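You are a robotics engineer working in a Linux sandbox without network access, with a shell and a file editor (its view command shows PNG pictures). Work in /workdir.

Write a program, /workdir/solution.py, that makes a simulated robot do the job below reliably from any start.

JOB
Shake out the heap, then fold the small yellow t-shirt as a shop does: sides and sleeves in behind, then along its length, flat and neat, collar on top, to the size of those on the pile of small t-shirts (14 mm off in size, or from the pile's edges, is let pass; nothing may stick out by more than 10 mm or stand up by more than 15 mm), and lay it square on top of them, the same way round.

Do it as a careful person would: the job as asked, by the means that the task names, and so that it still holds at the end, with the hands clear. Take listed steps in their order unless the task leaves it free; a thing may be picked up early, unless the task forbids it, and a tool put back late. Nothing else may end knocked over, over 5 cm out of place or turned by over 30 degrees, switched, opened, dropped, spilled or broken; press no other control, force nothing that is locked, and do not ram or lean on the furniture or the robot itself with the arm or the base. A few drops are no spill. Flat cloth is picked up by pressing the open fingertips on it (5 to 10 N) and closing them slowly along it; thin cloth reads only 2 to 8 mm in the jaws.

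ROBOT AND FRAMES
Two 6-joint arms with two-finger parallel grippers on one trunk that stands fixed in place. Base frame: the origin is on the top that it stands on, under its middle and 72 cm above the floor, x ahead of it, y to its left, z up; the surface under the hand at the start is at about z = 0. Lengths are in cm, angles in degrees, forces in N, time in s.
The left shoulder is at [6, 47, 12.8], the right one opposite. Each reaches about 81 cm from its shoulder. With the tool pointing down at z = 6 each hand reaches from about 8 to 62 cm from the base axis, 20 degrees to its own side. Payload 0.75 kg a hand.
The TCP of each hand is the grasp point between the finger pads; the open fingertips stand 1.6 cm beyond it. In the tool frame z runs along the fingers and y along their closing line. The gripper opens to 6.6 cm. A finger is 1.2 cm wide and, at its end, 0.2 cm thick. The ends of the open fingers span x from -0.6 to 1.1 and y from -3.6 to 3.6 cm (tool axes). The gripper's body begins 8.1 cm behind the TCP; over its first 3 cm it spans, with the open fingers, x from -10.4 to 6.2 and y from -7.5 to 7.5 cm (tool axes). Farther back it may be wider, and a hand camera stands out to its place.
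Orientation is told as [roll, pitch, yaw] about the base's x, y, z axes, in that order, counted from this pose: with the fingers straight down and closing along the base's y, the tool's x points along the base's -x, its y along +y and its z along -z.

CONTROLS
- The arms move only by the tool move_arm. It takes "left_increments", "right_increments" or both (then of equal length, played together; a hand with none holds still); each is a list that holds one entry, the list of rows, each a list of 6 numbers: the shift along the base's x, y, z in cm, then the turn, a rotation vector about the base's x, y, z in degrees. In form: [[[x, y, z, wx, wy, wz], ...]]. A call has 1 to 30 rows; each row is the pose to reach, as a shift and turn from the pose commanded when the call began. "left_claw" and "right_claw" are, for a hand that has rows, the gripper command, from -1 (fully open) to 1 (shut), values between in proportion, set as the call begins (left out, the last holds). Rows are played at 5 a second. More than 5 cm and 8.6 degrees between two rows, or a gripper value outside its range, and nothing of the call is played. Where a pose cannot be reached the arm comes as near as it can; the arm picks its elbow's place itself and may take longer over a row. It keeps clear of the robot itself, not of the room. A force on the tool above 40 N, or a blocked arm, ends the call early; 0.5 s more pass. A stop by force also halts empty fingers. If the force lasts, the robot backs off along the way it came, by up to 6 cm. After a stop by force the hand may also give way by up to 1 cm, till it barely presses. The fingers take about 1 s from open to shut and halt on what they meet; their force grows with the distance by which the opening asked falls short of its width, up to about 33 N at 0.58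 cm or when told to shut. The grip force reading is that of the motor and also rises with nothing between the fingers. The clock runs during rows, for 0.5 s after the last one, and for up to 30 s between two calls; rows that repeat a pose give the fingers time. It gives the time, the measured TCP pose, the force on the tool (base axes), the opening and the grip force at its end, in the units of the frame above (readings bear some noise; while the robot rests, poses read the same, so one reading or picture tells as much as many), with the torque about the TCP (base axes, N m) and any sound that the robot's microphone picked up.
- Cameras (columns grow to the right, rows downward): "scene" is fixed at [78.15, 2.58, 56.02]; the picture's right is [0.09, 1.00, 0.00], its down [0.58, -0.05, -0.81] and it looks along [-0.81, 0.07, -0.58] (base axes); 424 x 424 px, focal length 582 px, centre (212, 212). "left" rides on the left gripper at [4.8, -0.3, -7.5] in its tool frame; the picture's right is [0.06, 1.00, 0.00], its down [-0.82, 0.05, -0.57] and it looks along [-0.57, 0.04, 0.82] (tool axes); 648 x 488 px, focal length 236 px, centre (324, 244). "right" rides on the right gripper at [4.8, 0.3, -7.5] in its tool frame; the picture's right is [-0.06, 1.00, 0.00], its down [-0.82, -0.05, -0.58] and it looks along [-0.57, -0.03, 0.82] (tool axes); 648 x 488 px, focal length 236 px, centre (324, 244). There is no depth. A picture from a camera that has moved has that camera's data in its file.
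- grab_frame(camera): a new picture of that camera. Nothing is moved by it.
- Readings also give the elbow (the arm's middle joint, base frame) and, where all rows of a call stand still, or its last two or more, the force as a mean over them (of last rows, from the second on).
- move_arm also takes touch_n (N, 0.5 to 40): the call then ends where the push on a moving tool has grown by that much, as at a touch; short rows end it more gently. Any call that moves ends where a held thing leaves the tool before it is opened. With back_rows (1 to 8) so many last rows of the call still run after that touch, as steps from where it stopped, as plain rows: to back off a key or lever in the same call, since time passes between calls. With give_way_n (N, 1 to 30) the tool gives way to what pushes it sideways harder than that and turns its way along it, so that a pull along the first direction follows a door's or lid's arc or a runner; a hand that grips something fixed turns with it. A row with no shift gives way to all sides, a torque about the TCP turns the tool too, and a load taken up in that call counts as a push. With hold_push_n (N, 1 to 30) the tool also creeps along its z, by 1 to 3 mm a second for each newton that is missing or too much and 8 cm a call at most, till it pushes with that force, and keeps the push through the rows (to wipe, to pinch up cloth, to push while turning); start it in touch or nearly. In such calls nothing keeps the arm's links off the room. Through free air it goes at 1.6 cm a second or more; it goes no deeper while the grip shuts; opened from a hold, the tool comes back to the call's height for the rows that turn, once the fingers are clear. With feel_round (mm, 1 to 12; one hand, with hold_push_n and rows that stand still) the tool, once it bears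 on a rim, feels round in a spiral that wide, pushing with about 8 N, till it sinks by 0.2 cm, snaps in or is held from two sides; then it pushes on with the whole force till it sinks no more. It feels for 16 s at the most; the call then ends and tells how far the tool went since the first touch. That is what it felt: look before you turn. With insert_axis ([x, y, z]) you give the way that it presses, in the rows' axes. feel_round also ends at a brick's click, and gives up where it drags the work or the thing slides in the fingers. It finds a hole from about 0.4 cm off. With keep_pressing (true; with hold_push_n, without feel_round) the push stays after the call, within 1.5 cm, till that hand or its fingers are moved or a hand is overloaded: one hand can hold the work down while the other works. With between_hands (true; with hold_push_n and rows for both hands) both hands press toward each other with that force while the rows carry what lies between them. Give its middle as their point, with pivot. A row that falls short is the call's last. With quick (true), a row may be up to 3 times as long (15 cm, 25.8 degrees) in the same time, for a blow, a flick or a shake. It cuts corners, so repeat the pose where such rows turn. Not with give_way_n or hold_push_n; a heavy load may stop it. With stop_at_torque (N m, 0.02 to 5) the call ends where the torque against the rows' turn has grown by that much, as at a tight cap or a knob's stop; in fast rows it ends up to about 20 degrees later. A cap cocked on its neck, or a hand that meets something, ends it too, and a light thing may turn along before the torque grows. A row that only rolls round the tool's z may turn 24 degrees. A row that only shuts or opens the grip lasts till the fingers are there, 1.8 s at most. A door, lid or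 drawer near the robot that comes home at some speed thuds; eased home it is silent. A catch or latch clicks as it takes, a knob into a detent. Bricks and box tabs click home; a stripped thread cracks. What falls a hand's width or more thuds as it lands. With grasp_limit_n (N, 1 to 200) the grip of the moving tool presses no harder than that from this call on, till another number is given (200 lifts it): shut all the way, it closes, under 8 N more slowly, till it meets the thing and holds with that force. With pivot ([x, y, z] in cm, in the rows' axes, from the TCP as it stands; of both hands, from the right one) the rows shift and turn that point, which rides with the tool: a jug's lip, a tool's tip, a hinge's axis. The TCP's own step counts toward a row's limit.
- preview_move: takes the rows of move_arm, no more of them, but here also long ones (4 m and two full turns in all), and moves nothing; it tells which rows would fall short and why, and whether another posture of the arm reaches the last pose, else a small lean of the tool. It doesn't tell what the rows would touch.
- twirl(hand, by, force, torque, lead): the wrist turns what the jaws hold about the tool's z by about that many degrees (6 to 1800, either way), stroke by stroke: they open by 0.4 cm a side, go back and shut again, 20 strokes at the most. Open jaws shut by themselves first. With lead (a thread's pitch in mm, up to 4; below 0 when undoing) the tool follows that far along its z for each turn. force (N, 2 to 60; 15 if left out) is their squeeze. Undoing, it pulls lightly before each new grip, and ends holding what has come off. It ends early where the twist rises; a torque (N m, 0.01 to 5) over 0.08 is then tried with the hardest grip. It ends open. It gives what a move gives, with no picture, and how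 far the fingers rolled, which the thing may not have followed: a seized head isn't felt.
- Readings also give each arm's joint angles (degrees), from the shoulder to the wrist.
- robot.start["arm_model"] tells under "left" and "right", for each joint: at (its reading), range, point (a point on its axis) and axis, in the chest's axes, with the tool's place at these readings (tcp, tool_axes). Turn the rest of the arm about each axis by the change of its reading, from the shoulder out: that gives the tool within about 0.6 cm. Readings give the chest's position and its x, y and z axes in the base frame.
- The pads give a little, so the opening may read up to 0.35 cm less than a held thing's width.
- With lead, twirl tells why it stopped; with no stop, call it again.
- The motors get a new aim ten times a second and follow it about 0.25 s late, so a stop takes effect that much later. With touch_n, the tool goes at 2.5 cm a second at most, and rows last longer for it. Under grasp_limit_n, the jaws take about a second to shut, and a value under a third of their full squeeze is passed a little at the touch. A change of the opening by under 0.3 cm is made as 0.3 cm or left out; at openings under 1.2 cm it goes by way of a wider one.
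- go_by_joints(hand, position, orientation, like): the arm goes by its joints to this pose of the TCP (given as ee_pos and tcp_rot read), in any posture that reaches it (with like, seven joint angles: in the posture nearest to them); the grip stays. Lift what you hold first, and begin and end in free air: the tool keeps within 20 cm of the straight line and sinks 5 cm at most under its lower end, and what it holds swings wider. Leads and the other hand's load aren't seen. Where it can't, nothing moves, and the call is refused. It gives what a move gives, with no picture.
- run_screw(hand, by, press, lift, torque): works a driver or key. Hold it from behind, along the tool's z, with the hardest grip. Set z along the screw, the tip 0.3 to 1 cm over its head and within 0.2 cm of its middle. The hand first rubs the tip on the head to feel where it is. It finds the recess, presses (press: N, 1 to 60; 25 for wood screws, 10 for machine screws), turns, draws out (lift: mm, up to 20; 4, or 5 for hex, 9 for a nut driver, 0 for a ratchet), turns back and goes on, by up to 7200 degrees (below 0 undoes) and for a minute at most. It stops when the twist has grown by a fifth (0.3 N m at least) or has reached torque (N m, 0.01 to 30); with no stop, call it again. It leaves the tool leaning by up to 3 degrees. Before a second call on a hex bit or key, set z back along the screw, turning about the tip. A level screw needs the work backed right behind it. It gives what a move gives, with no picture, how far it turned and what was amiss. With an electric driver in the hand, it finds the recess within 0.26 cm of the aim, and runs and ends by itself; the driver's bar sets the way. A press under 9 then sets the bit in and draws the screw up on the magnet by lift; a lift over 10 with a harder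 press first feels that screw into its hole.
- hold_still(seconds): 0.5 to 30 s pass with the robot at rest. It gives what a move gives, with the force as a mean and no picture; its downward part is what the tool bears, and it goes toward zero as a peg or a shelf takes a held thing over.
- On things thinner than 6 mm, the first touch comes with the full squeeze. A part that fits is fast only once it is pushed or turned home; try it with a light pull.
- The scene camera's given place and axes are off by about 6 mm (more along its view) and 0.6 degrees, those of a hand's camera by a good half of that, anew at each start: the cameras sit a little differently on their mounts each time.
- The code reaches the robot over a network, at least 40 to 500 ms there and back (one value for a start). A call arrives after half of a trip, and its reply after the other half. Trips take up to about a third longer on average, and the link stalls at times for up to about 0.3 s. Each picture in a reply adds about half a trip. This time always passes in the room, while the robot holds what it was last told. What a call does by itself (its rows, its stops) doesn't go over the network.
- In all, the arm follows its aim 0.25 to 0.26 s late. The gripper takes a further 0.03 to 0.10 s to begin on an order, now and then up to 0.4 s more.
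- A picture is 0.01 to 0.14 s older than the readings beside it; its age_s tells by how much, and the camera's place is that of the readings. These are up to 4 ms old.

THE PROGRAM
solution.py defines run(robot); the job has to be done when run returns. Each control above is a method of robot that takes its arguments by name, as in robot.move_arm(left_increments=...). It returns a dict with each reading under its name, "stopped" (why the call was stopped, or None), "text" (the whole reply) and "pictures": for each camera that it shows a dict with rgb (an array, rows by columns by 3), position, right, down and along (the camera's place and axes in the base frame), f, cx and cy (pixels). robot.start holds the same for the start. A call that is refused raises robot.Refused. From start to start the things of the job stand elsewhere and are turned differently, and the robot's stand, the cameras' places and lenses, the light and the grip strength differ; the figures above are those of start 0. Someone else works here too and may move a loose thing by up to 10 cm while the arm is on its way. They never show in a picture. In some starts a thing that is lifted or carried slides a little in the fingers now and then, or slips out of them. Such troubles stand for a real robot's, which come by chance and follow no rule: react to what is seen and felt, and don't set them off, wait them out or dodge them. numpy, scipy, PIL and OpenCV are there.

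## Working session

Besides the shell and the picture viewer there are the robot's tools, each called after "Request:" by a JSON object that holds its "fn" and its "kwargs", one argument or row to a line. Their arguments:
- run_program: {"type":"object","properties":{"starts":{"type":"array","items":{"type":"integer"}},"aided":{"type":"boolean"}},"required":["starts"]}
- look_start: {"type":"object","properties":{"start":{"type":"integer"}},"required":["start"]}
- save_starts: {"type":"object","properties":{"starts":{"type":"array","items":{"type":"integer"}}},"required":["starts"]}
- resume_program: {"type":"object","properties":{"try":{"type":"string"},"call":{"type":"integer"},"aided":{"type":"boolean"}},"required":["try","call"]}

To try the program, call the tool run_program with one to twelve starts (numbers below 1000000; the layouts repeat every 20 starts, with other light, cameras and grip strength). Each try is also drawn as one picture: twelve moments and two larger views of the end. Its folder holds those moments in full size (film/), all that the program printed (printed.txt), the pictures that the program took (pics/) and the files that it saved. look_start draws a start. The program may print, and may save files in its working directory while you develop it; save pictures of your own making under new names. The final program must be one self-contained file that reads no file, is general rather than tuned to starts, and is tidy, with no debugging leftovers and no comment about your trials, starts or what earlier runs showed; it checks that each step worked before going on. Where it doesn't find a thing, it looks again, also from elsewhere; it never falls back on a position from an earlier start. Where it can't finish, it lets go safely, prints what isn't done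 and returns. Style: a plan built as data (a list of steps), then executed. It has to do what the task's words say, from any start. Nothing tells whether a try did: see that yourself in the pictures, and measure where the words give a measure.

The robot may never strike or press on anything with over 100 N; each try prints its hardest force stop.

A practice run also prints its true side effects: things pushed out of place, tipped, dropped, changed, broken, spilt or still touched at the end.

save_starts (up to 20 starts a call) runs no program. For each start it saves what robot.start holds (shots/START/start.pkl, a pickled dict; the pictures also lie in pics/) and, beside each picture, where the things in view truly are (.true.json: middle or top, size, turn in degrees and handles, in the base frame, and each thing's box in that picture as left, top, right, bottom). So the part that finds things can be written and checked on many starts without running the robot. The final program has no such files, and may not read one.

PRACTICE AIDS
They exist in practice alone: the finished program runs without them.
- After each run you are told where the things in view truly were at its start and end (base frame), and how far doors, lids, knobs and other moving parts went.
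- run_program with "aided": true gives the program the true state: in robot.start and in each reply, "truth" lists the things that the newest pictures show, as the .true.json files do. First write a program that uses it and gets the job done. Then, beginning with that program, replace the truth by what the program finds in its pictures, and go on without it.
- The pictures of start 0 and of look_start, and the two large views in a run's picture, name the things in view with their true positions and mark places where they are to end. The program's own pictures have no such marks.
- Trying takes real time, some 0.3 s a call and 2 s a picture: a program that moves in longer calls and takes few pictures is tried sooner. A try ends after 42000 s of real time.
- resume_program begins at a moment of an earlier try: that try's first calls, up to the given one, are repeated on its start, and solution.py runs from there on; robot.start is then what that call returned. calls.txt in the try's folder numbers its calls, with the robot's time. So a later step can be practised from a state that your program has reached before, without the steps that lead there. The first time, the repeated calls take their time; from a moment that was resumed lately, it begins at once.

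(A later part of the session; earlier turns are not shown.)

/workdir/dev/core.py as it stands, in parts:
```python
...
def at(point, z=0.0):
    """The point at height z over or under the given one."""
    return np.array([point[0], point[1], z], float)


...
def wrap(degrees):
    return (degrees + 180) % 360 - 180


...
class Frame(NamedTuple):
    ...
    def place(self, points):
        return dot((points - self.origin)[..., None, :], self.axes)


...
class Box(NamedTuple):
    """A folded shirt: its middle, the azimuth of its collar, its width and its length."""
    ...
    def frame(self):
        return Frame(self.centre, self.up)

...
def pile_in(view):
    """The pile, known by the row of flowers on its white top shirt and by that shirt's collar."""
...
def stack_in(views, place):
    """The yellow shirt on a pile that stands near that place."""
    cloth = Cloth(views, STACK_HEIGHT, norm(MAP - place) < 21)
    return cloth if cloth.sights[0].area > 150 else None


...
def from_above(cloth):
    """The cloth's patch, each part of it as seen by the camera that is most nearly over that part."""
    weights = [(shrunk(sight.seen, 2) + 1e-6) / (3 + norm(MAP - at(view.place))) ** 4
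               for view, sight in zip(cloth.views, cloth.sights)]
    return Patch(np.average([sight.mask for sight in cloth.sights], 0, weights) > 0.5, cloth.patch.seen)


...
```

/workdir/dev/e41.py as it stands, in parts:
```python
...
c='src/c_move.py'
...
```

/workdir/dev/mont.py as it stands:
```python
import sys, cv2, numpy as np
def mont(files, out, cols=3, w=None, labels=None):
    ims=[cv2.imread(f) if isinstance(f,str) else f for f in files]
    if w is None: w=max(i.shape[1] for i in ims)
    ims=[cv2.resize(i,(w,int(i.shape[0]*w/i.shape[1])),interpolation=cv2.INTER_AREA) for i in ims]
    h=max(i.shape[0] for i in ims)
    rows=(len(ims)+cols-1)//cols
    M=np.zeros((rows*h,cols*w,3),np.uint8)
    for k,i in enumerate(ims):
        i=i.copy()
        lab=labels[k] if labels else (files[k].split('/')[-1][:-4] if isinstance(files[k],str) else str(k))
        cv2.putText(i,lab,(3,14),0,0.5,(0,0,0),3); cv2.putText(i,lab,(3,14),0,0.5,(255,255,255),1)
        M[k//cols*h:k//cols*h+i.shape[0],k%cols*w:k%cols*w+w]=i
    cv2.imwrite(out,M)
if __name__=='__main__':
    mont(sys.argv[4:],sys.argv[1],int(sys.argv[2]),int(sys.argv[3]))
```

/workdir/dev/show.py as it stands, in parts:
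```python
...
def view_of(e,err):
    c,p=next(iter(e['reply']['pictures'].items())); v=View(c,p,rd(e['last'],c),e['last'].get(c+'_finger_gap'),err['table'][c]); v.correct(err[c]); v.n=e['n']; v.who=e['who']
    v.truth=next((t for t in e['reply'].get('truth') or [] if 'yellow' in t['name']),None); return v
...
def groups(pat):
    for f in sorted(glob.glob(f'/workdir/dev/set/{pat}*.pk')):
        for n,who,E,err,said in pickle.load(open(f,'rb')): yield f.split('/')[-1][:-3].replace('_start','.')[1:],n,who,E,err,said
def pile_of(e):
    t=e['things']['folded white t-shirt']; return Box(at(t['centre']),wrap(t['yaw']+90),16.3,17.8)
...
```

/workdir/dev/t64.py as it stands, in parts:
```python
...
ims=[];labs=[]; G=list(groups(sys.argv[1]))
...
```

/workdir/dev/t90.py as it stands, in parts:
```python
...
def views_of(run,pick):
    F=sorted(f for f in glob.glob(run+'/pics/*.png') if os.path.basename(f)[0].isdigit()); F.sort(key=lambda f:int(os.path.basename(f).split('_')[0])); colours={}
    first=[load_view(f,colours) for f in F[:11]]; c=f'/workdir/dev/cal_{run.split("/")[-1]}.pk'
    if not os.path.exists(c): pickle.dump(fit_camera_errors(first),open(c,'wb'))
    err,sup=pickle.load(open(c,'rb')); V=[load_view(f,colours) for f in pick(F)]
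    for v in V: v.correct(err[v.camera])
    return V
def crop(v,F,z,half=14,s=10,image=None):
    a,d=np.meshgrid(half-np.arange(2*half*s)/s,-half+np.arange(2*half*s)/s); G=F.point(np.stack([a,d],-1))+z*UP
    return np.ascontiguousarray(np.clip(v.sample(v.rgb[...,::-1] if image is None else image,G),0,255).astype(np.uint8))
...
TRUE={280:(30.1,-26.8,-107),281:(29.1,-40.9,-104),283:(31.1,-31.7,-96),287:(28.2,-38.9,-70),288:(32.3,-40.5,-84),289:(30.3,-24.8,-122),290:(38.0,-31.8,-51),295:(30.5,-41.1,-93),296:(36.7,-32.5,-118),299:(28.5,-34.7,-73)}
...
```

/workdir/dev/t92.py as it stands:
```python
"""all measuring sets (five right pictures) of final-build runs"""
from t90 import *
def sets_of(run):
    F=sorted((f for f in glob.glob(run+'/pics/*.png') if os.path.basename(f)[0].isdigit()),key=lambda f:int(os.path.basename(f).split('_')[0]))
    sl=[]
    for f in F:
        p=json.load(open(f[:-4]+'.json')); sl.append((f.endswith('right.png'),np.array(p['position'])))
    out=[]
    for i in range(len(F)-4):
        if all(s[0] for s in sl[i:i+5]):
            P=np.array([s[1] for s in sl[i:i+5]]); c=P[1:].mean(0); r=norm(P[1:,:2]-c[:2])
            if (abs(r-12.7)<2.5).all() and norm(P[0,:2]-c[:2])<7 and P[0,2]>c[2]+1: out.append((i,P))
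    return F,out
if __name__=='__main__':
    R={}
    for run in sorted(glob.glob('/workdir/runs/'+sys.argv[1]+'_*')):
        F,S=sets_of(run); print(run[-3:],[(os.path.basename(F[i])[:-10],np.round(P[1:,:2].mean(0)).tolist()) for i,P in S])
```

```bash
cd /workdir && cat > dev/t95.py <<'EOF'
from show import *
for pat in ('025','027'):
  last=None
  for run,n,who,E,err,said in groups(pat):
    if 'find_pile' in who and 'fetch' in who: ref=pile_of(E[-1]); y0=None
    if 'fold_onto_pile' in who and 'take' not in who or 'neaten' in who:
        for e in ([E[-1]] if len(E)<7 else [E[4],E[-1]]):
            p=pile_of(e); T=e['things']; y=T['small yellow t-shirt']; k=T['folded pink t-shirt']
            fresh=[t['name'][:12] for t in e['reply'].get('truth') or []]
            print(run,e['n'],who[-30:],'pile moved',np.round(ref.frame.place(p.centre),1),round(wrap(p.up-ref.up)),'pink',np.round(p.frame.place(at(k['centre'])),1),'shirt',np.round(p.frame.place(at(y['centre'])),1),'' if 'folded white' in fresh else 'STALE')
EOF
cd dev && OMP_NUM_THREADS=1 python3 t95.py | tail -120; python3 - <<'EOF'
import sys; sys.path.insert(0,'/workdir/dev')
from show import *
for run,n,who,E,err,said in groups('027_start260'):
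    if 'neaten' in who: print(E[-1]['things']); break
EOF
```

```text
27.260 119 fold_onto_pile/<genexpr>/look pile moved [0. 0.] 0 pink [-0.2 -0.4] shirt [-0.5 -8.6] 
27.260 125 fold_onto_pile/look pile moved [0. 0.] 0 pink [-0.2 -0.4] shirt [0.  0.9] 
27.260 143 n/measure_stack/look_from/look pile moved [0. 0.] 0 pink [-0.2 -0.4] shirt [-0.   0.7] 
27.260 162 n/measure_stack/look_from/look pile moved [0. 0.] 0 pink [-0.2 -0.4] shirt [0.  0.6] 
27.260 280 fold_onto_pile/look pile moved [0. 0.] 0 pink [-0.  -0.3] shirt [-0.6 -8.6] 
27.260 282 fold_onto_pile/<genexpr>/look pile moved [0. 0.] 0 pink [-0.  -0.3] shirt [-0.6 -8.8] 
27.260 288 fold_onto_pile/look pile moved [0.  0.1] 0 pink [-0.  -0.4] shirt [0.  0.9] 
27.260 306 n/measure_stack/look_from/look pile moved [0. 0.] 0 pink [-0.  -0.3] shirt [-0.1  1. ] 
27.261 92 fold_onto_pile/look pile moved [0. 0.] 0 pink [-0.1 -0.3] shirt [-0.5 -8.8] 
27.261 94 fold_onto_pile/<genexpr>/look pile moved [0. 0.] 0 pink [-0.1 -0.3] shirt [-0.4 -8.8] 
27.261 100 fold_onto_pile/look pile moved [0. 0.] 0 pink [-0.1 -0.3] shirt [0.1 0.7] 
27.261 118 n/measure_stack/look_from/look pile moved [0. 0.] 0 pink [-0.1 -0.3] shirt [-0.   0.6] 
27.261 137 n/measure_stack/look_from/look pile moved [0. 0.] 0 pink [-0.1 -0.3] shirt [0.  0.7] 
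27.261 268 fold_onto_pile/look pile moved [0. 0.] 0 pink [ 0.2 -0.2] shirt [-0.6 -8.8] 
27.261 270 fold_onto_pile/<genexpr>/look pile moved [0. 0.] 0 pink [ 0.2 -0.2] shirt [-0.5 -8.7] 
27.261 276 fold_onto_pile/look pile moved [0.  0.1] 0 pink [ 0.1 -0.3] shirt [0.4 0.7] 
27.261 294 n/measure_stack/look_from/look pile moved [0.  0.1] 0 pink [ 0.  -0.2] shirt [0.2 0.6] 
27.263 105 fold_onto_pile/look pile moved [0. 0.] 0 pink [-0.1 -0.3] shirt [-0.5 -8.8] 
27.263 107 fold_onto_pile/<genexpr>/look pile moved [0. 0.] 0 pink [-0.1 -0.3] shirt [-0.4 -8.8] 
27.263 113 fold_onto_pile/look pile moved [0. 0.] 0 pink [-0.1 -0.3] shirt [0.3 0.5] 
27.263 131 n/measure_stack/look_from/look pile moved [0. 0.] 0 pink [-0.1 -0.3] shirt [0.1 0.3] 
27.263 150 n/measure_stack/look_from/look pile moved [0. 0.] 0 pink [-0.1 -0.3] shirt [0.1 0.3] 
27.263 308 fold_onto_pile/look pile moved [0. 0.] 0 pink [ 0.1 -0.3] shirt [-0.2 -8.7] 
27.263 310 fold_onto_pile/<genexpr>/look pile moved [0. 0.] 0 pink [ 0.1 -0.3] shirt [-0.2 -8.7] 
27.263 316 fold_onto_pile/look pile moved [0. 0.] 0 pink [ 0.1 -0.3] shirt [-0.   0.8] 
27.263 334 n/measure_stack/look_from/look pile moved [0. 0.] 0 pink [ 0.1 -0.3] shirt [-0.1  0.8] 
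27.263 353 n/measure_stack/look_from/look pile moved [0. 0.] 0 pink [ 0.1 -0.3] shirt [-0.2  0.9] 
27.263 484 fold_onto_pile/look pile moved [0. 0.] 0 pink [-0.  -0.3] shirt [-0.6 -8.7] 
27.263 486 fold_onto_pile/<genexpr>/look pile moved [0. 0.] 0 pink [-0.  -0.3] shirt [-0.7 -8.7] 
27.263 492 fold_onto_pile/look pile moved [0. 0.] 0 pink [-0.  -0.3] shirt [-0.3  0.6] 
27.263 510 n/measure_stack/look_from/look pile moved [0. 0.] 0 pink [-0.  -0.3] shirt [-0.4  0.5] 
27.264 112 fold_onto_pile/look pile moved [0. 0.] 0 pink [-0.2 -0.1] shirt [-0.5 -8.5] 
27.264 114 fold_onto_pile/<genexpr>/look pile moved [0. 0.] 0 pink [-0.2 -0.1] shirt [-0.5 -8.7] 
27.264 120 fold_onto_pile/look pile moved [0. 0.] 0 pink [-0.2 -0.1] shirt [0.1 0.7] 
27.264 138 n/measure_stack/look_from/look pile moved [0. 0.] 0 pink [-0.2 -0.1] shirt [0.2 0.5] 
27.264 157 n/measure_stack/look_from/look pile moved [-0.  -0.1] 0 pink [-0.1 -0.1] shirt [0.3 0.6] 
27.264 418 fold_onto_pile/look pile moved [0. 0.] 0 pink [-0.  -0.1] shirt [-0.4 -8.4] 
27.264 420 fold_onto_pile/<genexpr>/look pile moved [0. 0.] 0 pink [-0.  -0.1] shirt [-0.4 -8.5] 
27.264 426 fold_onto_pile/look pile moved [0. 0.] 0 pink [-0.  -0.1] shirt [0.2 0.9] 
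27.264 444 n/measure_stack/look_from/look pile moved [-0.1  0. ] 0 pink [ 0.1 -0.1] shirt [0.2 0.7] 
27.265 99 fold_onto_pile/look pile moved [0. 0.] 0 pink [-0.2  0. ] shirt [-0.6 -9. ] 
27.265 101 fold_onto_pile/<genexpr>/look pile moved [0. 0.] 0 pink [-0.2  0. ] shirt [-0.5 -8.9] 
27.265 107 fold_onto_pile/look pile moved [0. 0.] 0 pink [-0.2  0. ] shirt [-0.4  0.9] 
27.265 125 n/measure_stack/look_from/look pile moved [0. 0.] 0 pink [-0.2  0. ] shirt [-0.4  0.7] 
27.265 144 n/measure_stack/look_from/look pile moved [0. 0.] 0 pink [-0.2  0. ] shirt [-0.3  0.6] 
27.265 298 fold_onto_pile/look pile moved [0. 0.] 0 pink [-0.1 -0.2] shirt [-0.7 -9. ] 
27.265 300 fold_onto_pile/<genexpr>/look pile moved [0. 0.] 0 pink [-0.1 -0.2] shirt [-0.7 -9. ] 
27.265 306 fold_onto_pile/look pile moved [0. 0.] 0 pink [-0.1 -0.2] shirt [-0.1  0.9] 
27.265 324 n/measure_stack/look_from/look pile moved [0. 0.] 0 pink [-0.1 -0.2] shirt [-0.2  0.8] 
27.267 168 fold_onto_pile/look pile moved [0. 0.] 0 pink [-0.3  0.2] shirt [ 0.  -8.7] 
27.267 170 fold_onto_pile/<genexpr>/look pile moved [0. 0.] 0 pink [-0.3  0.2] shirt [-0.  -8.5] 
27.267 176 fold_onto_pile/look pile moved [0. 0.] 0 pink [-0.3  0.2] shirt [0.2 0.8] 
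27.267 194 n/measure_stack/look_from/look pile moved [0. 0.] 0 pink [-0.3  0.2] shirt [0.1 0.7] 
27.267 213 n/measure_stack/look_from/look pile moved [-0.  -0.1] 0 pink [-0.3  0.3] shirt [0.  0.7] 
27.267 463 fold_onto_pile/look pile moved [0. 0.] 0 pink [0.1 0.2] shirt [-0.7 -8.8] 
27.267 465 fold_onto_pile/<genexpr>/look pile moved [0. 0.] 0 pink [0.1 0.2] shirt [-0.7 -8.7] 
27.267 471 fold_onto_pile/look pile moved [0. 0.] 0 pink [0.1 0.2] shirt [-0.2  0.8] 
27.267 489 n/measure_stack/look_from/look pile moved [0. 0.] 0 pink [0.1 0.2] shirt [-0.2  0.6] 
27.267 508 n/measure_stack/look_from/look pile moved [ 0.1 -0. ] 0 pink [-0.   0.2] shirt [-0.1  0.7] 
27.267 786 fold_onto_pile/look pile moved [0. 0.] 0 pink [0.2 0.3] shirt [-0.2 -8.9] 
27.267 788 fold_onto_pile/<genexpr>/look pile moved [0. 0.] 0 pink [0.2 0.3] shirt [-0.1 -8.6] 
27.267 794 fold_onto_pile/look pile moved [0. 0.] 0 pink [0.2 0.3] shirt [0.3 0.5] 
27.267 812 n/measure_stack/look_from/look pile moved [0. 0.] 0 pink [0.2 0.3] shirt [0.2 0.3] 
27.267 831 n/measure_stack/look_from/look pile moved [-0.1  0. ] 0 pink [0.2 0.2] shirt [0.2 0.3] 
27.268 99 fold_onto_pile/look pile moved [0. 0.] 0 pink [-0.2  0.1] shirt [-1.  -8.6] 
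27.268 101 fold_onto_pile/<genexpr>/look pile moved [0. 0.] 0 pink [-0.2  0.1] shirt [-0.9 -9. ] 
27.268 107 fold_onto_pile/look pile moved [0. 0.] 0 pink [-0.2  0.1] shirt [-0.2  0.1] 
27.268 125 n/measure_stack/look_from/look pile moved [0. 0.] 0 pink [-0.2  0.1] shirt [-0.2 -0. ] 
27.268 144 n/measure_stack/look_from/look pile moved [0.  0.1] 0 pink [-0.2 -0. ] shirt [-0.3 -0.1] 
27.268 258 fold_onto_pile/look pile moved [0. 0.] 0 pink [-0.1  0.1] shirt [-0.8 -9. ] 
27.268 260 fold_onto_pile/<genexpr>/look pile moved [0. 0.] 0 pink [-0.1  0.1] shirt [-0.8 -8.8] 
27.268 266 fold_onto_pile/look pile moved [0. 0.] 0 pink [-0.1  0.1] shirt [0.1 0.1] 
27.268 284 n/measure_stack/look_from/look pile moved [-0.1  0.1] 0 pink [0.  0.1] shirt [-0.  -0.1] 
27.268 303 n/measure_stack/look_from/look pile moved [-0.1  0.1] 0 pink [-0.1  0.1] shirt [-0.  -0.1] 
27.269 92 fold_onto_pile/look pile moved [0. 0.] 0 pink [-0.2 -0.3] shirt [-0.3 -8.6] 
27.269 94 fold_onto_pile/<genexpr>/look pile moved [0. 0.] 0 pink [-0.2 -0.3] shirt [-0.3 -8.7] 
27.269 100 fold_onto_pile/look pile moved [0. 0.] 0 pink [-0.2 -0.3] shirt [0.5 0.8] 
27.269 118 n/measure_stack/look_from/look pile moved [0. 0.] 0 pink [-0.2 -0.3] shirt [0.6 0.8] 
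27.270 92 fold_onto_pile/look pile moved [0. 0.] 0 pink [-0.2 -0.4] shirt [-0.  -8.8] 
27.270 94 fold_onto_pile/<genexpr>/look pile moved [0. 0.] 0 pink [-0.2 -0.4] shirt [-0.1 -8.7] 
27.270 100 fold_onto_pile/look pile moved [0. 0.] 0 pink [-0.2 -0.4] shirt [0.4 0.9] 
27.270 118 n/measure_stack/look_from/look pile moved [0. 0.] 0 pink [-0.2 -0.4] shirt [0.3 0.7] 
27.270 137 n/measure_stack/look_from/look pile moved [0. 0.] 0 pink [-0.2 -0.4] shirt [0.4 0.8] 
27.270 336 fold_onto_pile/look pile moved [0. 0.] 0 pink [-0.1 -0.2] shirt [-0.8 -8.9] 
27.270 338 fold_onto_pile/<genexpr>/look pile moved [0. 0.] 0 pink [-0.1 -0.2] shirt [-0.8 -8.8] 
27.270 344 fold_onto_pile/look pile moved [0. 0.] 0 pink [-0.1 -0.2] shirt [-0.1  0.9] 
27.270 362 n/measure_stack/look_from/look pile moved [0. 0.] 0 pink [-0.1 -0.2] shirt [-0.2  0.7] 
27.272 124 fold_onto_pile/look pile moved [0. 0.] 0 pink [-0.1  0. ] shirt [-0.6 -8.8] 
27.272 126 fold_onto_pile/<genexpr>/look pile moved [0. 0.] 0 pink [-0.1  0. ] shirt [-0.6 -8.9] 
27.272 132 fold_onto_pile/look pile moved [0. 0.] 0 pink [-0.1  0. ] shirt [-0.5  0.6] 
27.272 150 n/measure_stack/look_from/look pile moved [0.1 0. ] 0 pink [-0.2  0. ] shirt [-0.5  0.4] 
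27.272 169 n/measure_stack/look_from/look pile moved [0.  0.1] 0 pink [-0.1 -0. ] shirt [-0.4  0.3] 
27.272 336 fold_onto_pile/look pile moved [0. 0.] 0 pink [-0.1  0. ] shirt [-1.2 -8.9] 
27.272 338 fold_onto_pile/<genexpr>/look pile moved [0. 0.] 0 pink [-0.1  0. ] shirt [-1.2 -8.9] 
27.272 344 fold_onto_pile/look pile moved [0. 0.] 0 pink [-0.1  0. ] shirt [-0.4  0.7] 
27.272 362 n/measure_stack/look_from/look pile moved [0. 0.] 0 pink [-0.1  0. ] shirt [-0.4  0.2] 
27.274 150 fold_onto_pile/look pile moved [0. 0.] 0 pink [-0.3 -0.3] shirt [-0.7 -8.8] 
27.274 152 fold_onto_pile/<genexpr>/look pile moved [0. 0.] 0 pink [-0.3 -0.3] shirt [-0.7 -8.7] 
27.274 158 fold_onto_pile/look pile moved [0. 0.] 0 pink [-0.3 -0.3] shirt [-0.   1.2] 
27.274 176 n/measure_stack/look_from/look pile moved [0. 0.] 0 pink [-0.3 -0.3] shirt [-0.1  1.1] 
27.274 195 n/measure_stack/look_from/look pile moved [0. 0.] 0 pink [-0.3 -0.3] shirt [-0.1  1.1] 
27.274 312 fold_onto_pile/look pile moved [0. 0.] 0 pink [ 0.1 -0.4] shirt [-0.3 -9. ] 
27.274 314 fold_onto_pile/<genexpr>/look pile moved [0. 0.] 0 pink [ 0.1 -0.4] shirt [-0.4 -8.9] 
27.274 320 fold_onto_pile/look pile moved [0. 0.] 0 pink [ 0.1 -0.4] shirt [0.2 1.1] 
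27.274 338 n/measure_stack/look_from/look pile moved [-0.  -0.1] 0 pink [ 0.1 -0.4] shirt [0.1 1. ] 
27.274 357 n/measure_stack/look_from/look pile moved [-0.  -0.1] -1 pink [ 0.1 -0.3] shirt [0.  0.9] 
27.275 112 fold_onto_pile/look pile moved [0. 0.] 0 pink [-0.1 -0.1] shirt [-0.4 -8.5] 
27.275 114 fold_onto_pile/<genexpr>/look pile moved [0. 0.] 0 pink [-0.1 -0.1] shirt [-0.4 -8.8] 
27.275 120 fold_onto_pile/look pile moved [0.  0.1] 0 pink [-0.2 -0.2] shirt [-0.1  1.1] 
27.275 138 n/measure_stack/look_from/look pile moved [0. 0.] 0 pink [-0.1 -0.1] shirt [-0.2  1. ] 
27.275 157 n/measure_stack/look_from/look pile moved [ 0.1 -0.1] 0 pink [-0.1 -0.1] shirt [-0.1  1.1] 
27.275 257 fold_onto_pile/look pile moved [0. 0.] 0 pink [ 0.  -0.5] shirt [-0.1 -8.2] 
27.275 259 fold_onto_pile/<genexpr>/look pile moved [0. 0.] 0 pink [ 0.  -0.5] shirt [-0.1 -8.7] 
27.275 265 fold_onto_pile/look pile moved [0. 0.] 0 pink [ 0.  -0.5] shirt [-0.6  1.2] 
27.275 283 n/measure_stack/look_from/look pile moved [0. 0.] 0 pink [ 0.  -0.5] shirt [-0.3  1. ] 
27.275 302 n/measure_stack/look_from/look pile moved [0. 0.] 0 pink [ 0.  -0.5] shirt [-0.2  0.9] 
27.275 482 fold_onto_pile/look pile moved [0. 0.] 0 pink [ 0.  -0.4] shirt [-0.7 -8.6] 
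27.275 484 fold_onto_pile/<genexpr>/look pile moved [0. 0.] 0 pink [ 0.  -0.4] shirt [-0.7 -9.1] 
27.275 490 fold_onto_pile/look pile moved [0. 0.] 0 pink [ 0.  -0.4] shirt [0.4 0.8] 
27.275 508 n/measure_stack/look_from/look pile moved [ 0.1 -0. ] 0 pink [-0.1 -0.4] shirt [0.4 0.6] 
{'small yellow t-shirt': {'name': 'small yellow t-shirt', 'centre': [29.2, -17.1, 5.2], 'corners': [[35.2, -7.0, 4.0], [20.5, -10.9, 5.3], [23.5, -25.8, 5.1], [38.3, -23.8, 6.2]], 'top_z': 7.0, 'own_corners': [[35.4, -14.4, 4.2], [34.3, -19.7, 4.6], [34.2, -17.7, 4.5], [32.6, -16.1, 4.6]], 'lies_open': 0.31, 'neck': [37.8, -13.9, 4.3]}, 'folded white t-shirt': {'name': 'folded white t-shirt', 'centre': [29.8, -17.0, 3.0], 'size': [16.3, 17.8, 2.0], 'yaw': -77.0, 'tilt': 0, 'foot_top_z': [2.0, 4.0]}, 'folded pink t-shirt': {'name': 'folded pink t-shirt', 'centre': [30.2, -17.1, 1.0], 'size': [16.3, 17.8, 2.0], 'yaw': -78.0, 'tilt': 0, 'foot_top_z': [0.0, 2.0]}, 'glass cloth': {'name': 'glass cloth', 'centre': [74.2, 21.5, 16.1], 'corners': [[80.5, 31.5, 12.3], [66.0, 13.4, 24.9], [68.1, 11.6, 21.5], [82.3, 29.4, 10.2]], 'top_z': 27.1, 'own_corners': [[80.5, 31.3, 5.9], [66.7, 13.7, 5.7], [67.9, 12.6, 6.0], [82.0, 29.5, 6.0]], 'lies_open': 0.13}, 'lowest towel arm': {'name': 'lowest towel arm', 'centre': [76.5, 24.4, 26.0], 'handles': [[66.4, 12.4, 26.0]], 'moves': 'turns', 'axis': [0.0, 0.0, 1.0], 'pivot': [87.0, 36.9, 26.0], 'now': 42.0, 'shut_open': [0.0, 122.0]}, 'top towel arm': {'name': 'top towel arm', 'centre': [71.7, 31.3, 35.0], 'handles': [[56.9, 26.0, 35.0]], 'moves': 'turns', 'axis': [0.0, 0.0, 1.0], 'pivot': [87.0, 36.9, 35.0], 'now': 12.0, 'shut_open': [0.0, 122.0]}}
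```

```bash
cd /workdir && cat > dev/t96.py <<'EOF'
from show import *
for pat in ('025','027'):
  for run,n,who,E,err,said in groups(pat):
    if 'find_pile' in who and 'fetch' in who:
        v=view_of(E[-1],err); bel=pile_in(v); T=pile_of(E[-1])
    if 'neaten' in who:
        e=E[-1]; p=pile_of(e); before=p.frame.place(at(e['things']['small yellow t-shirt']['centre']))
        V=[view_of(x,err) for x in E[-5:]]; C=stack_in(V,p.centre); o=bel.frame.place(from_above(C).outline); mid=(o.max(0)+o.min(0))/2
    if 'report' in who:
        e=E[-1]; p=pile_of(e); after=p.frame.place(at(e['things']['small yellow t-shirt']['centre']))
        print(run,'pile seen off by',np.round(T.frame.place(bel.centre),1),round(wrap(bel.up-T.up),1),'believed',np.round(mid,2),'true before',np.round(before,2),'after',np.round(after,2))
EOF
cd dev && OMP_NUM_THREADS=1 python3 t96.py
```

```text
25.220 pile seen off by [-0.1 -0.7] 1.3 believed [-0.81 -0.03] true before [-0.27  0.96] after [-0.27  0.97]
25.221 pile seen off by [ 0.  -0.2] 0.5 believed [-0.12  0.32] true before [0.44 1.02] after [0.24 1.14]
25.223 pile seen off by [ 0.1 -0.4] -0.1 believed [-0.07 -0.08] true before [0.58 0.75] after [0.51 0.77]
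25.224 pile seen off by [-0.1 -0.6] 0.1 believed [-0.41  0.53] true before [0.15 1.42] after [0.11 1.71]
25.225 pile seen off by [-0.  -0.2] 0.5 believed [-0.48  0.4 ] true before [-0.13  1.34] after [-0.09  1.47]
25.228 pile seen off by [ 0.2 -0.8] 0.5 believed [ 0.38 -0.12] true before [-0.04  0.54] after [-0.27  0.58]
25.229 pile seen off by [-0.1 -0.1] -0.9 believed [-0.21 -0.43] true before [0.22 0.57] after [0.1  0.63]
25.230 pile seen off by [-0.3  0.5] -0.6 believed [-0.17  0.18] true before [0.04 1.17] after [0.   1.22]
25.232 pile seen off by [0.  0.3] -0.3 believed [-0.87  0.07] true before [-0.03  0.67] after [0.08 0.72]
25.234 pile seen off by [ 0.2 -0.1] -0.2 believed [ 0.18 -0.18] true before [0.26 0.44] after [0.27 0.54]
25.235 pile seen off by [-0.1  0.1] -0.9 believed [-0.68 -0.09] true before [-0.47  0.95] after [-0.56  1.02]
25.237 pile seen off by [ 0.6 -0.1] 0.6 believed [-0.5  0.1] true before [-0.22  0.69] after [-0.34  0.83]
27.260 pile seen off by [-0.1 -0.5] 0.5 believed [-0.41  0.14] true before [-0.05  0.98] after [0.05 0.85]
27.261 pile seen off by [ 0.2 -0.1] 0.6 believed [-0.59 -0.02] true before [0.21 0.56] after [0.3  0.57]
27.263 pile seen off by [-0.2 -0.3] -0.5 believed [-0.92  0.09] true before [-0.42  0.53] after [-0.42  0.49]
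27.264 pile seen off by [-0.1 -0.6] 1.0 believed [-0.59 -0.02] true before [0.19 0.67] after [-0.02  0.73]
27.265 pile seen off by [-0.  -0.3] 0.6 believed [-0.28  0.2 ] true before [-0.23  0.83] after [-0.18  0.83]
27.268 pile seen off by [ 0.1 -0.7] -0.4 believed [-0.3  -0.21] true before [-0.04 -0.09] after [-0.14 -0.18]
27.269 pile seen off by [-0.3  0.1] -0.9 believed [ 0.32 -0.04] true before [0.58 0.8 ] after [0.43 0.68]
27.270 pile seen off by [-0.   0.7] -0.6 believed [-0.73  0.19] true before [-0.18  0.7 ] after [-0.33  0.79]
27.272 pile seen off by [0.1 0.2] 0.0 believed [-0.79 -0.22] true before [-0.45  0.24] after [-0.52  0.37]
27.274 pile seen off by [ 0.1 -0.1] -0.2 believed [-0.16 -0.32] true before [0.01 0.95] after [-0.01  1.14]
27.275 pile seen off by [-0.1 -0. ] -0.8 believed [ 0.48 -0.34] true before [0.45 0.57] after [0.29 0.61]
```

```bash
cd /workdir && cat > dev/t97.py <<'EOF'
from t92 import *
run='/workdir/runs/028_start287'; F,S=sets_of(run); i=S[-2][0]; W=views_of(run,lambda F:F[i-7:])
P=[pile_in(v) for v in W if v.name.startswith('317')][0]; ims=[];labs=[]
x,y,yaw=TRUE[287]; T=Box(at((x,y)),yaw+90,16.3,17.8)
for v in W:
    if v.camera!='right': continue
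    B=P if int(v.name[:3])<362 else T
    s=12; im=crop(v,B.frame,3.3,15,s); c=lambda a,d:(int((15-a)*s),int((15+d)*s))
    cv2.rectangle(im,c(8.15,-8.9),c(-8.15,8.9),(255,0,0),1); ims.append(im); labs.append(f'{v.name[:3]} {np.round(B.frame.place(v.place))}')
mont(ims,'/workdir/view/a.jpg',5,360,labs)
EOF
cd dev && OMP_NUM_THREADS=1 python3 t97.py
```

```text
(no output)
```

View /workdir/view/a.jpg

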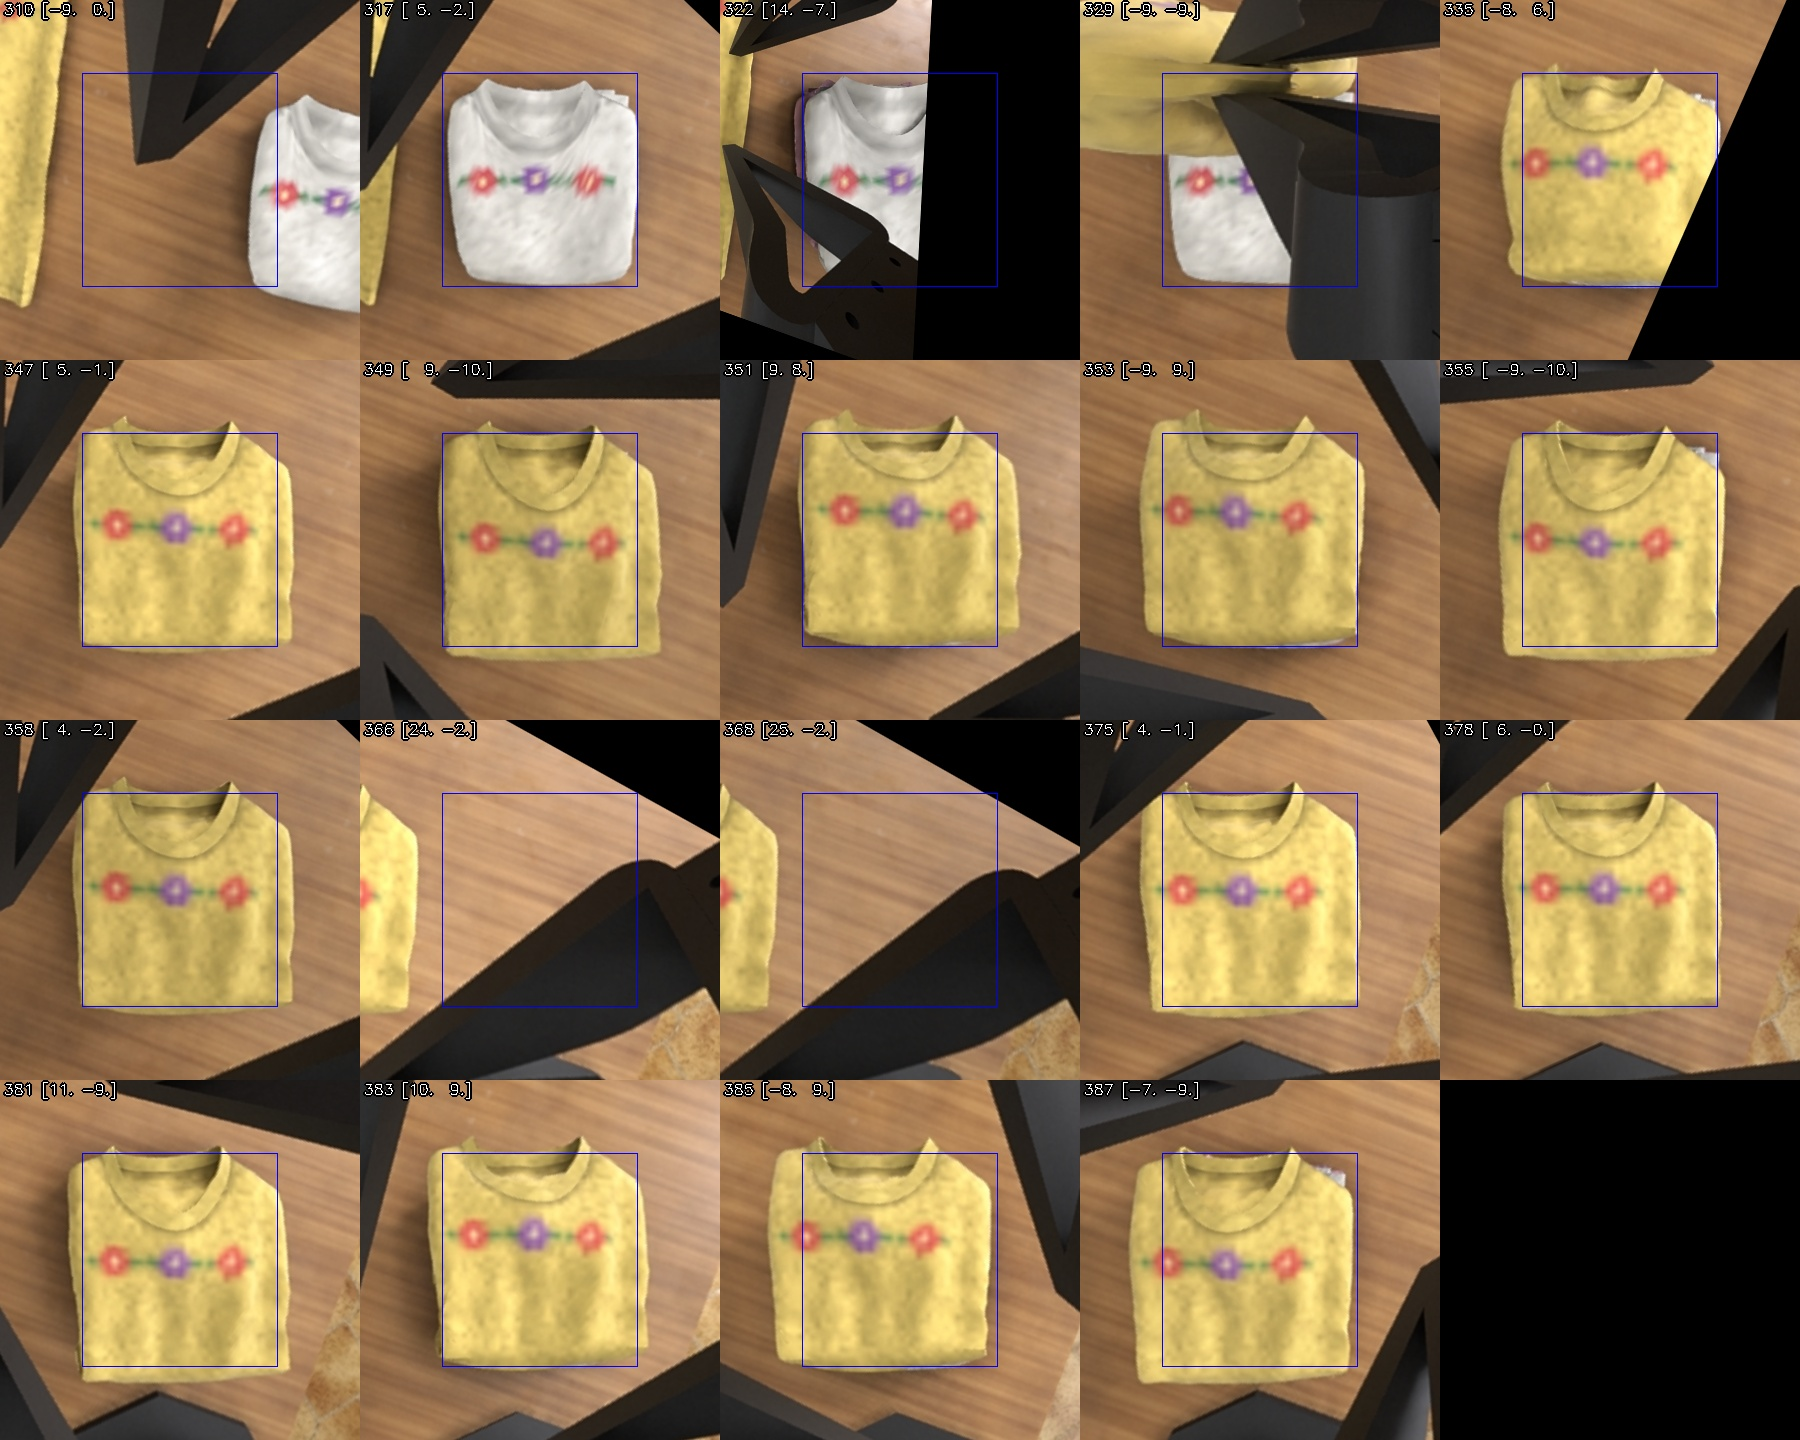

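```bash
cd /workdir && awk '{print}' runs/028_start283/calls.txt | sed -n 860,1010p | awk '{printf "%s:%s%s  ", $1,$2,substr($4,1,1)} {if (NF>4) printf "[%s] ", $0}' | fold -w 200; echo; ls runs/028_start283/pics | grep png | sort -n | awk -F_ '$1>858 && $1<1100' | tr '\n' ' '; ls runs/028_start283/film; grep -v -E 'move_arm$|grab_frame$' runs/028_start283/calls.txt
```

```text
860:1489.4m  861:1492.7m  862:1494.4m  863:1494.5g  864:1494.6g  865:1497.3m  866:1497.4g  867:1497.7g  868:1499.0m  869:1500.2m  870:1501.8m  871:1503.0m  872:1505.4m  873:1506.6m  874:1506.7g  875:1
508.5m  876:1508.5g  877:1512.1m  878:1513.9m  879:1516.1m  880:1516.2g  881:1516.5g  882:1518.8m  883:1518.9g  884:1519.1g  885:1520.4m  886:1521.6m  887:1523.6m  888:1526.3m  889:1528.2m  890:1528.2
g  891:1528.4g  892:1530.8m  893:1530.9g  894:1531.0g  895:1532.5m  896:1533.7m  897:1539.7m  898:1541.5m  899:1543.7m  900:1544.9m  901:1545.0g  902:1546.7m  903:1546.8g  904:1550.4m  905:1552.2m  90
6:1553.9m  907:1554.0g  908:1554.2g  909:1556.6m  910:1556.7g  911:1556.9g  912:1558.3m  913:1559.5m  914:1565.6m  915:1566.8m  916:1569.2m  917:1570.5m  918:1570.6g  919:1572.3m  920:1572.4g  921:157
5.9m  922:1577.8m  923:1579.5m  924:1579.5g  925:1579.7g  926:1582.2m  927:1582.3g  928:1582.5g  929:1583.8m  930:1585.0m  931:1591.0m  932:1592.3m  933:1594.5m  934:1595.7m  935:1595.8g  936:1597.5m 
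 937:1597.6g  938:1601.2m  939:1603.0m  940:1604.7m  941:1604.8g  942:1605.0g  943:1607.2m  944:1607.3g  945:1607.6g  946:1608.9m  947:1610.1m  948:1616.1m  949:1617.4m  950:1619.2m  951:1620.2m  952:
1621.0m  953:1621.9m  954:1623.3m  955:1626.4m  956:1630.8m  957:1632.4m  958:1632.5g  959:1632.7g  960:1635.2m  961:1635.3g  962:1635.6g  963:1636.9m  964:1638.1m  965:1640.3m  966:1641.5m  967:1643.
8m  968:1645.0m  969:1645.1g  970:1646.8m  971:1646.9g  972:1650.5m  973:1652.3m  974:1654.0m  975:1654.1g  976:1654.2g  977:1657.0m  978:1657.1g  979:1657.3g  980:1658.6m  981:1659.9m  982:1665.9m  9
83:1667.1m  984:1669.6m  985:1670.8m  986:1671.0g  987:1674.5m  988:1676.3m  989:1678.4m  990:1678.5g  991:1678.7g  992:1680.9m  993:1681.0g  994:1681.2g  995:1682.5m  996:1683.8m  997:1689.8m  998:16
91.0m  999:1693.2m  1000:1697.0m  1001:1698.8m  1002:1700.8m  1003:1701.0g  1004:1701.1g  1005:1703.5m  1006:1703.6g  1007:1703.8g  1008:1705.2m  1009:1706.4m  1010:1712.4m  
860_right.png 862_right.png 864_right.png 866_right.png 868_left.png 869_right.png 871_right.png 879_left.png 880_right.png 882_right.png 889_right.png 892_left.png 893_right.png 904_left.png 905_right.png 907_right.png 908_left.png 922_left.png 923_right.png 925_left.png 926_right.png 933_scene.png 935_scene.png 939_left.png 940_right.png 942_left.png 943_right.png 949_left.png 950_right.png 952_left.png 953_right.png 960_scene.png 962_scene.png 966_left.png 967_right.png 969_left.png 970_right.png 977_scene.png 979_scene.png 983_left.png 984_right.png 986_left.png 987_right.png 994_scene.png 996_scene.png 1000_left.png 1001_right.png 1003_right.png 1004_left.png 1017_left.png 1018_right.png 1020_left.png 1021_right.png 1028_scene.png 1030_scene.png 1034_left.png 1035_right.png 1037_left.png 1038_right.png 1045_scene.png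 1049_left.png 1050_right.png 1052_left.png 1053_right.png 1062_left.png 1063_right.png 1065_right.png 1066_left.png 1078_left.png 1079_right.png 1081_left.png 1082_right.png 1093_left.png 1094_right.png 1096_left.png 1097_right.png 00_0s.png
01_80s.png
02_180s.png
03_347s.png
04_597s.png
05_788s.png
06_1171s.png
07_1509s.png
08_1596s.png
09_1647s.png
10_1762s.png
11_2015s.png
```

```bash
cd /workdir && cat > dev/t98.py <<'EOF'
from mont import mont
import cv2,sys,glob
run=sys.argv[1]; ims=[];labs=[]
for n in sys.argv[2:]:
    f=glob.glob(f'/workdir/runs/{run}/pics/{n}_*.png')[0]; im=cv2.imread(f); ims.append(cv2.resize(im,(648,488))); labs.append(f.split('/')[-1])
mont(ims,'/workdir/view/a.jpg',4,440,labs)
EOF
cd dev && python3 t98.py 028_start283 879 880 882 889 892 893 939 940 942 943 949 950 952 953 966 967
```

```text
(no output)
```

View /workdir/view/a.jpg

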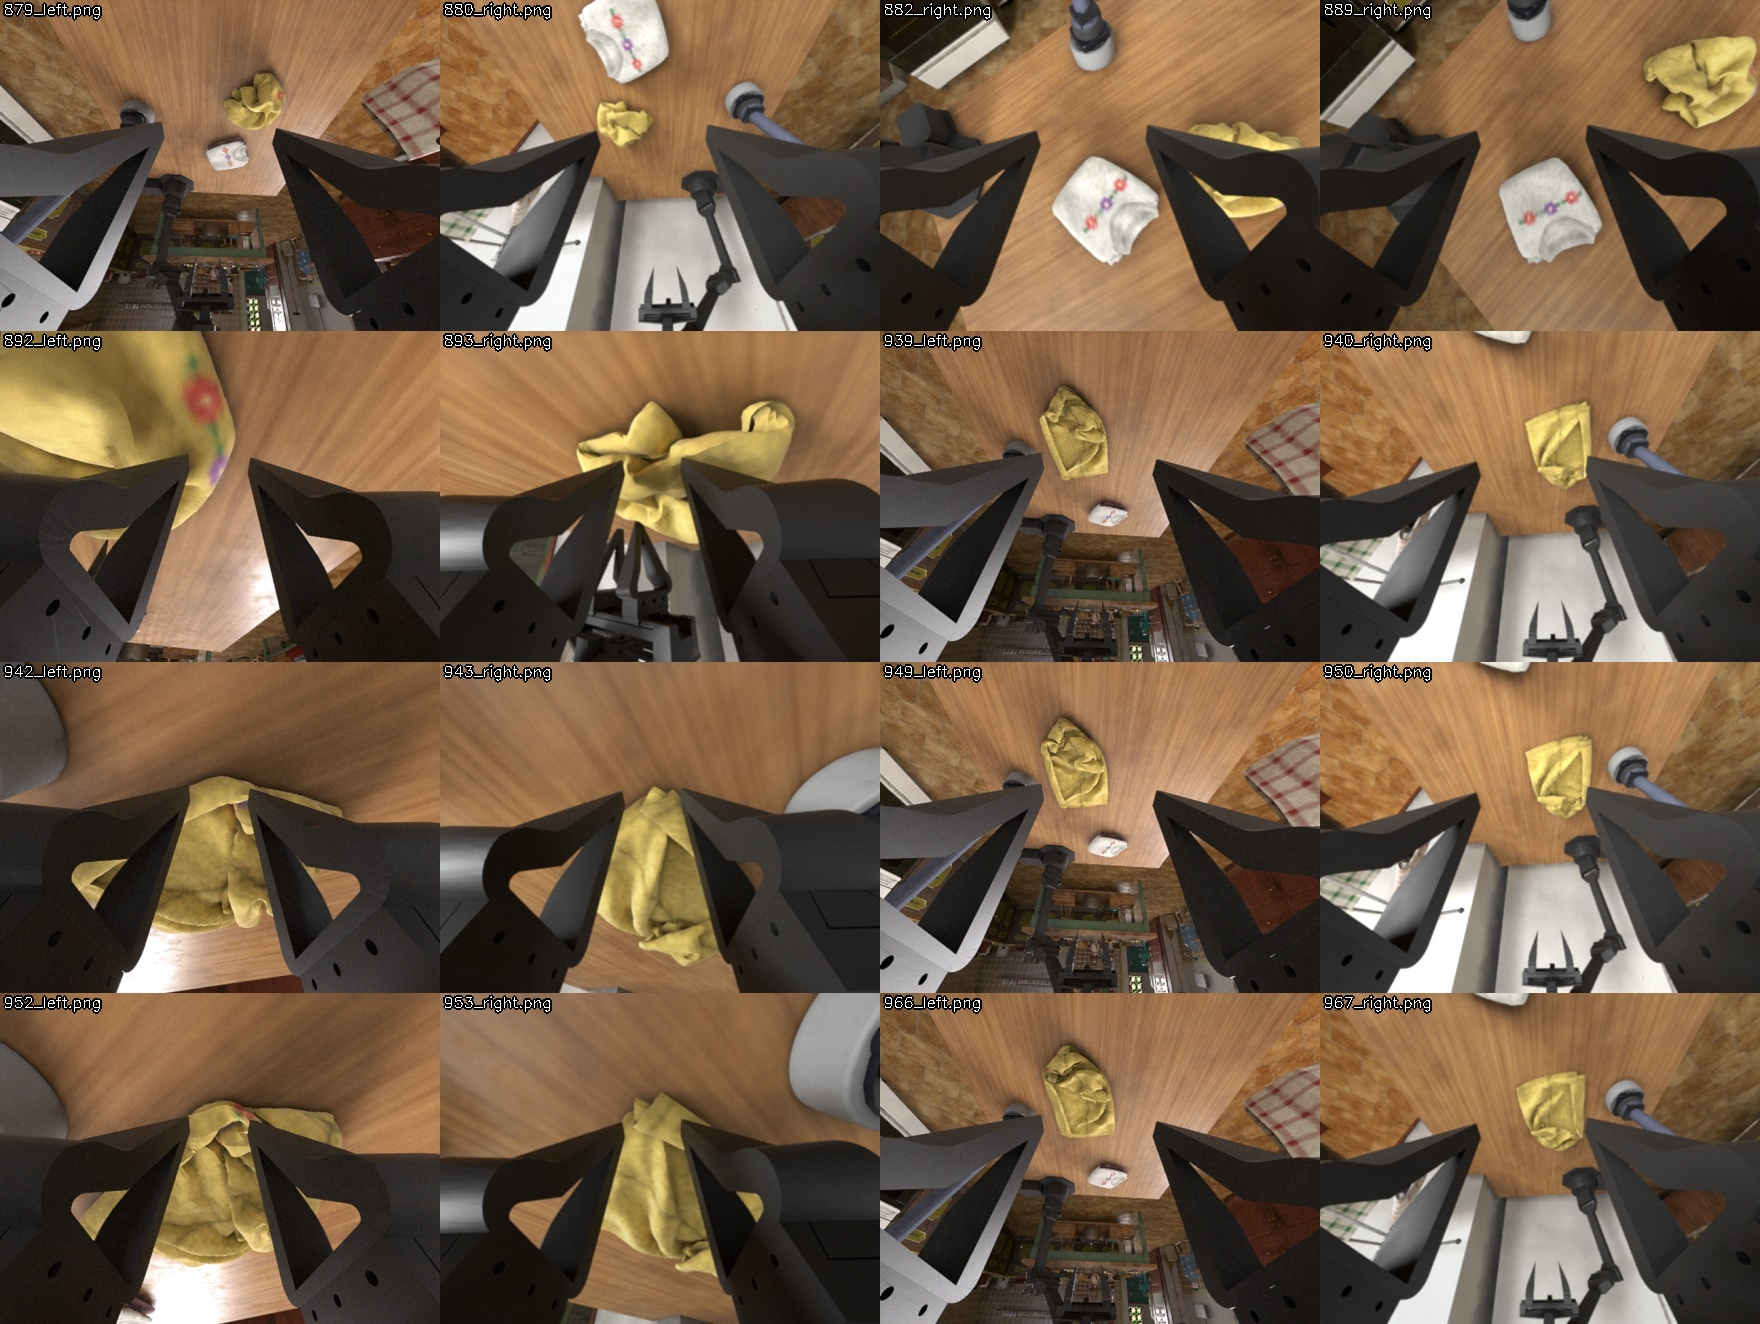

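```bash
cd /workdir && awk 'NR>1{printf "%s:%.1f%s  ", $1+59,$2-t,substr($4,1,1)} {t=$2}' runs/028_start283/calls.txt | tr -s ' ' '\n' | awk -F: '$1>=860 && $1<=950' | tr '\n' ' ' | fold -w 200; cd dev; python3 t98.py 028_start283 892 893 904 905 907 908 922 923 925 926 933 935
```

```text
860:1.7m 861:0.1g 862:1.9m 863:0.1g 864:1.9m 865:0.1g 866:1.8m 867:0.1g 868:2.0m 869:0.2g 870:0.1g 871:2.1m 872:0.1g 873:1.3m 874:1.2m 875:6.0m 876:1.3m 877:4.0m 878:2.5m 879:1.8m 880:0.1g 881:0.2g 88
2:2.6m 883:0.1g 884:2.5m 885:6.6m 886:3.8m 887:1.6m 888:3.0m 889:2.4m 890:0.2g 891:2.5m 892:2.3m 893:0.2g 894:0.2g 895:1.3m 896:1.4m 897:3.8m 898:1.3m 899:1.8m 900:1.7m 901:5.1m 902:3.4m 903:1.7m 904:
0.1g 905:0.1g 906:2.3m 907:0.1g 908:0.2g 909:1.3m 910:1.2m 911:6.0m 912:1.3m 913:1.8m 914:1.1m 915:0.9m 916:1.5m 917:0.8m 918:1.4m 919:3.1m 920:3.3m 921:1.7m 922:0.1g 923:0.1g 924:2.7m 925:0.1g 926:0.
3g 927:1.3m 928:1.2m 929:1.6m 930:1.2m 931:2.4m 932:1.2m 933:0.1g 934:1.8m 935:0.0g 936:3.6m 937:1.8m 938:2.2m 939:0.1g 940:0.3g 941:2.3m 942:0.1g 943:0.2g 944:1.3m 945:1.2m 946:2.0m 947:2.7m 948:1.9m
 949:0.0g 950:0.2g 
```

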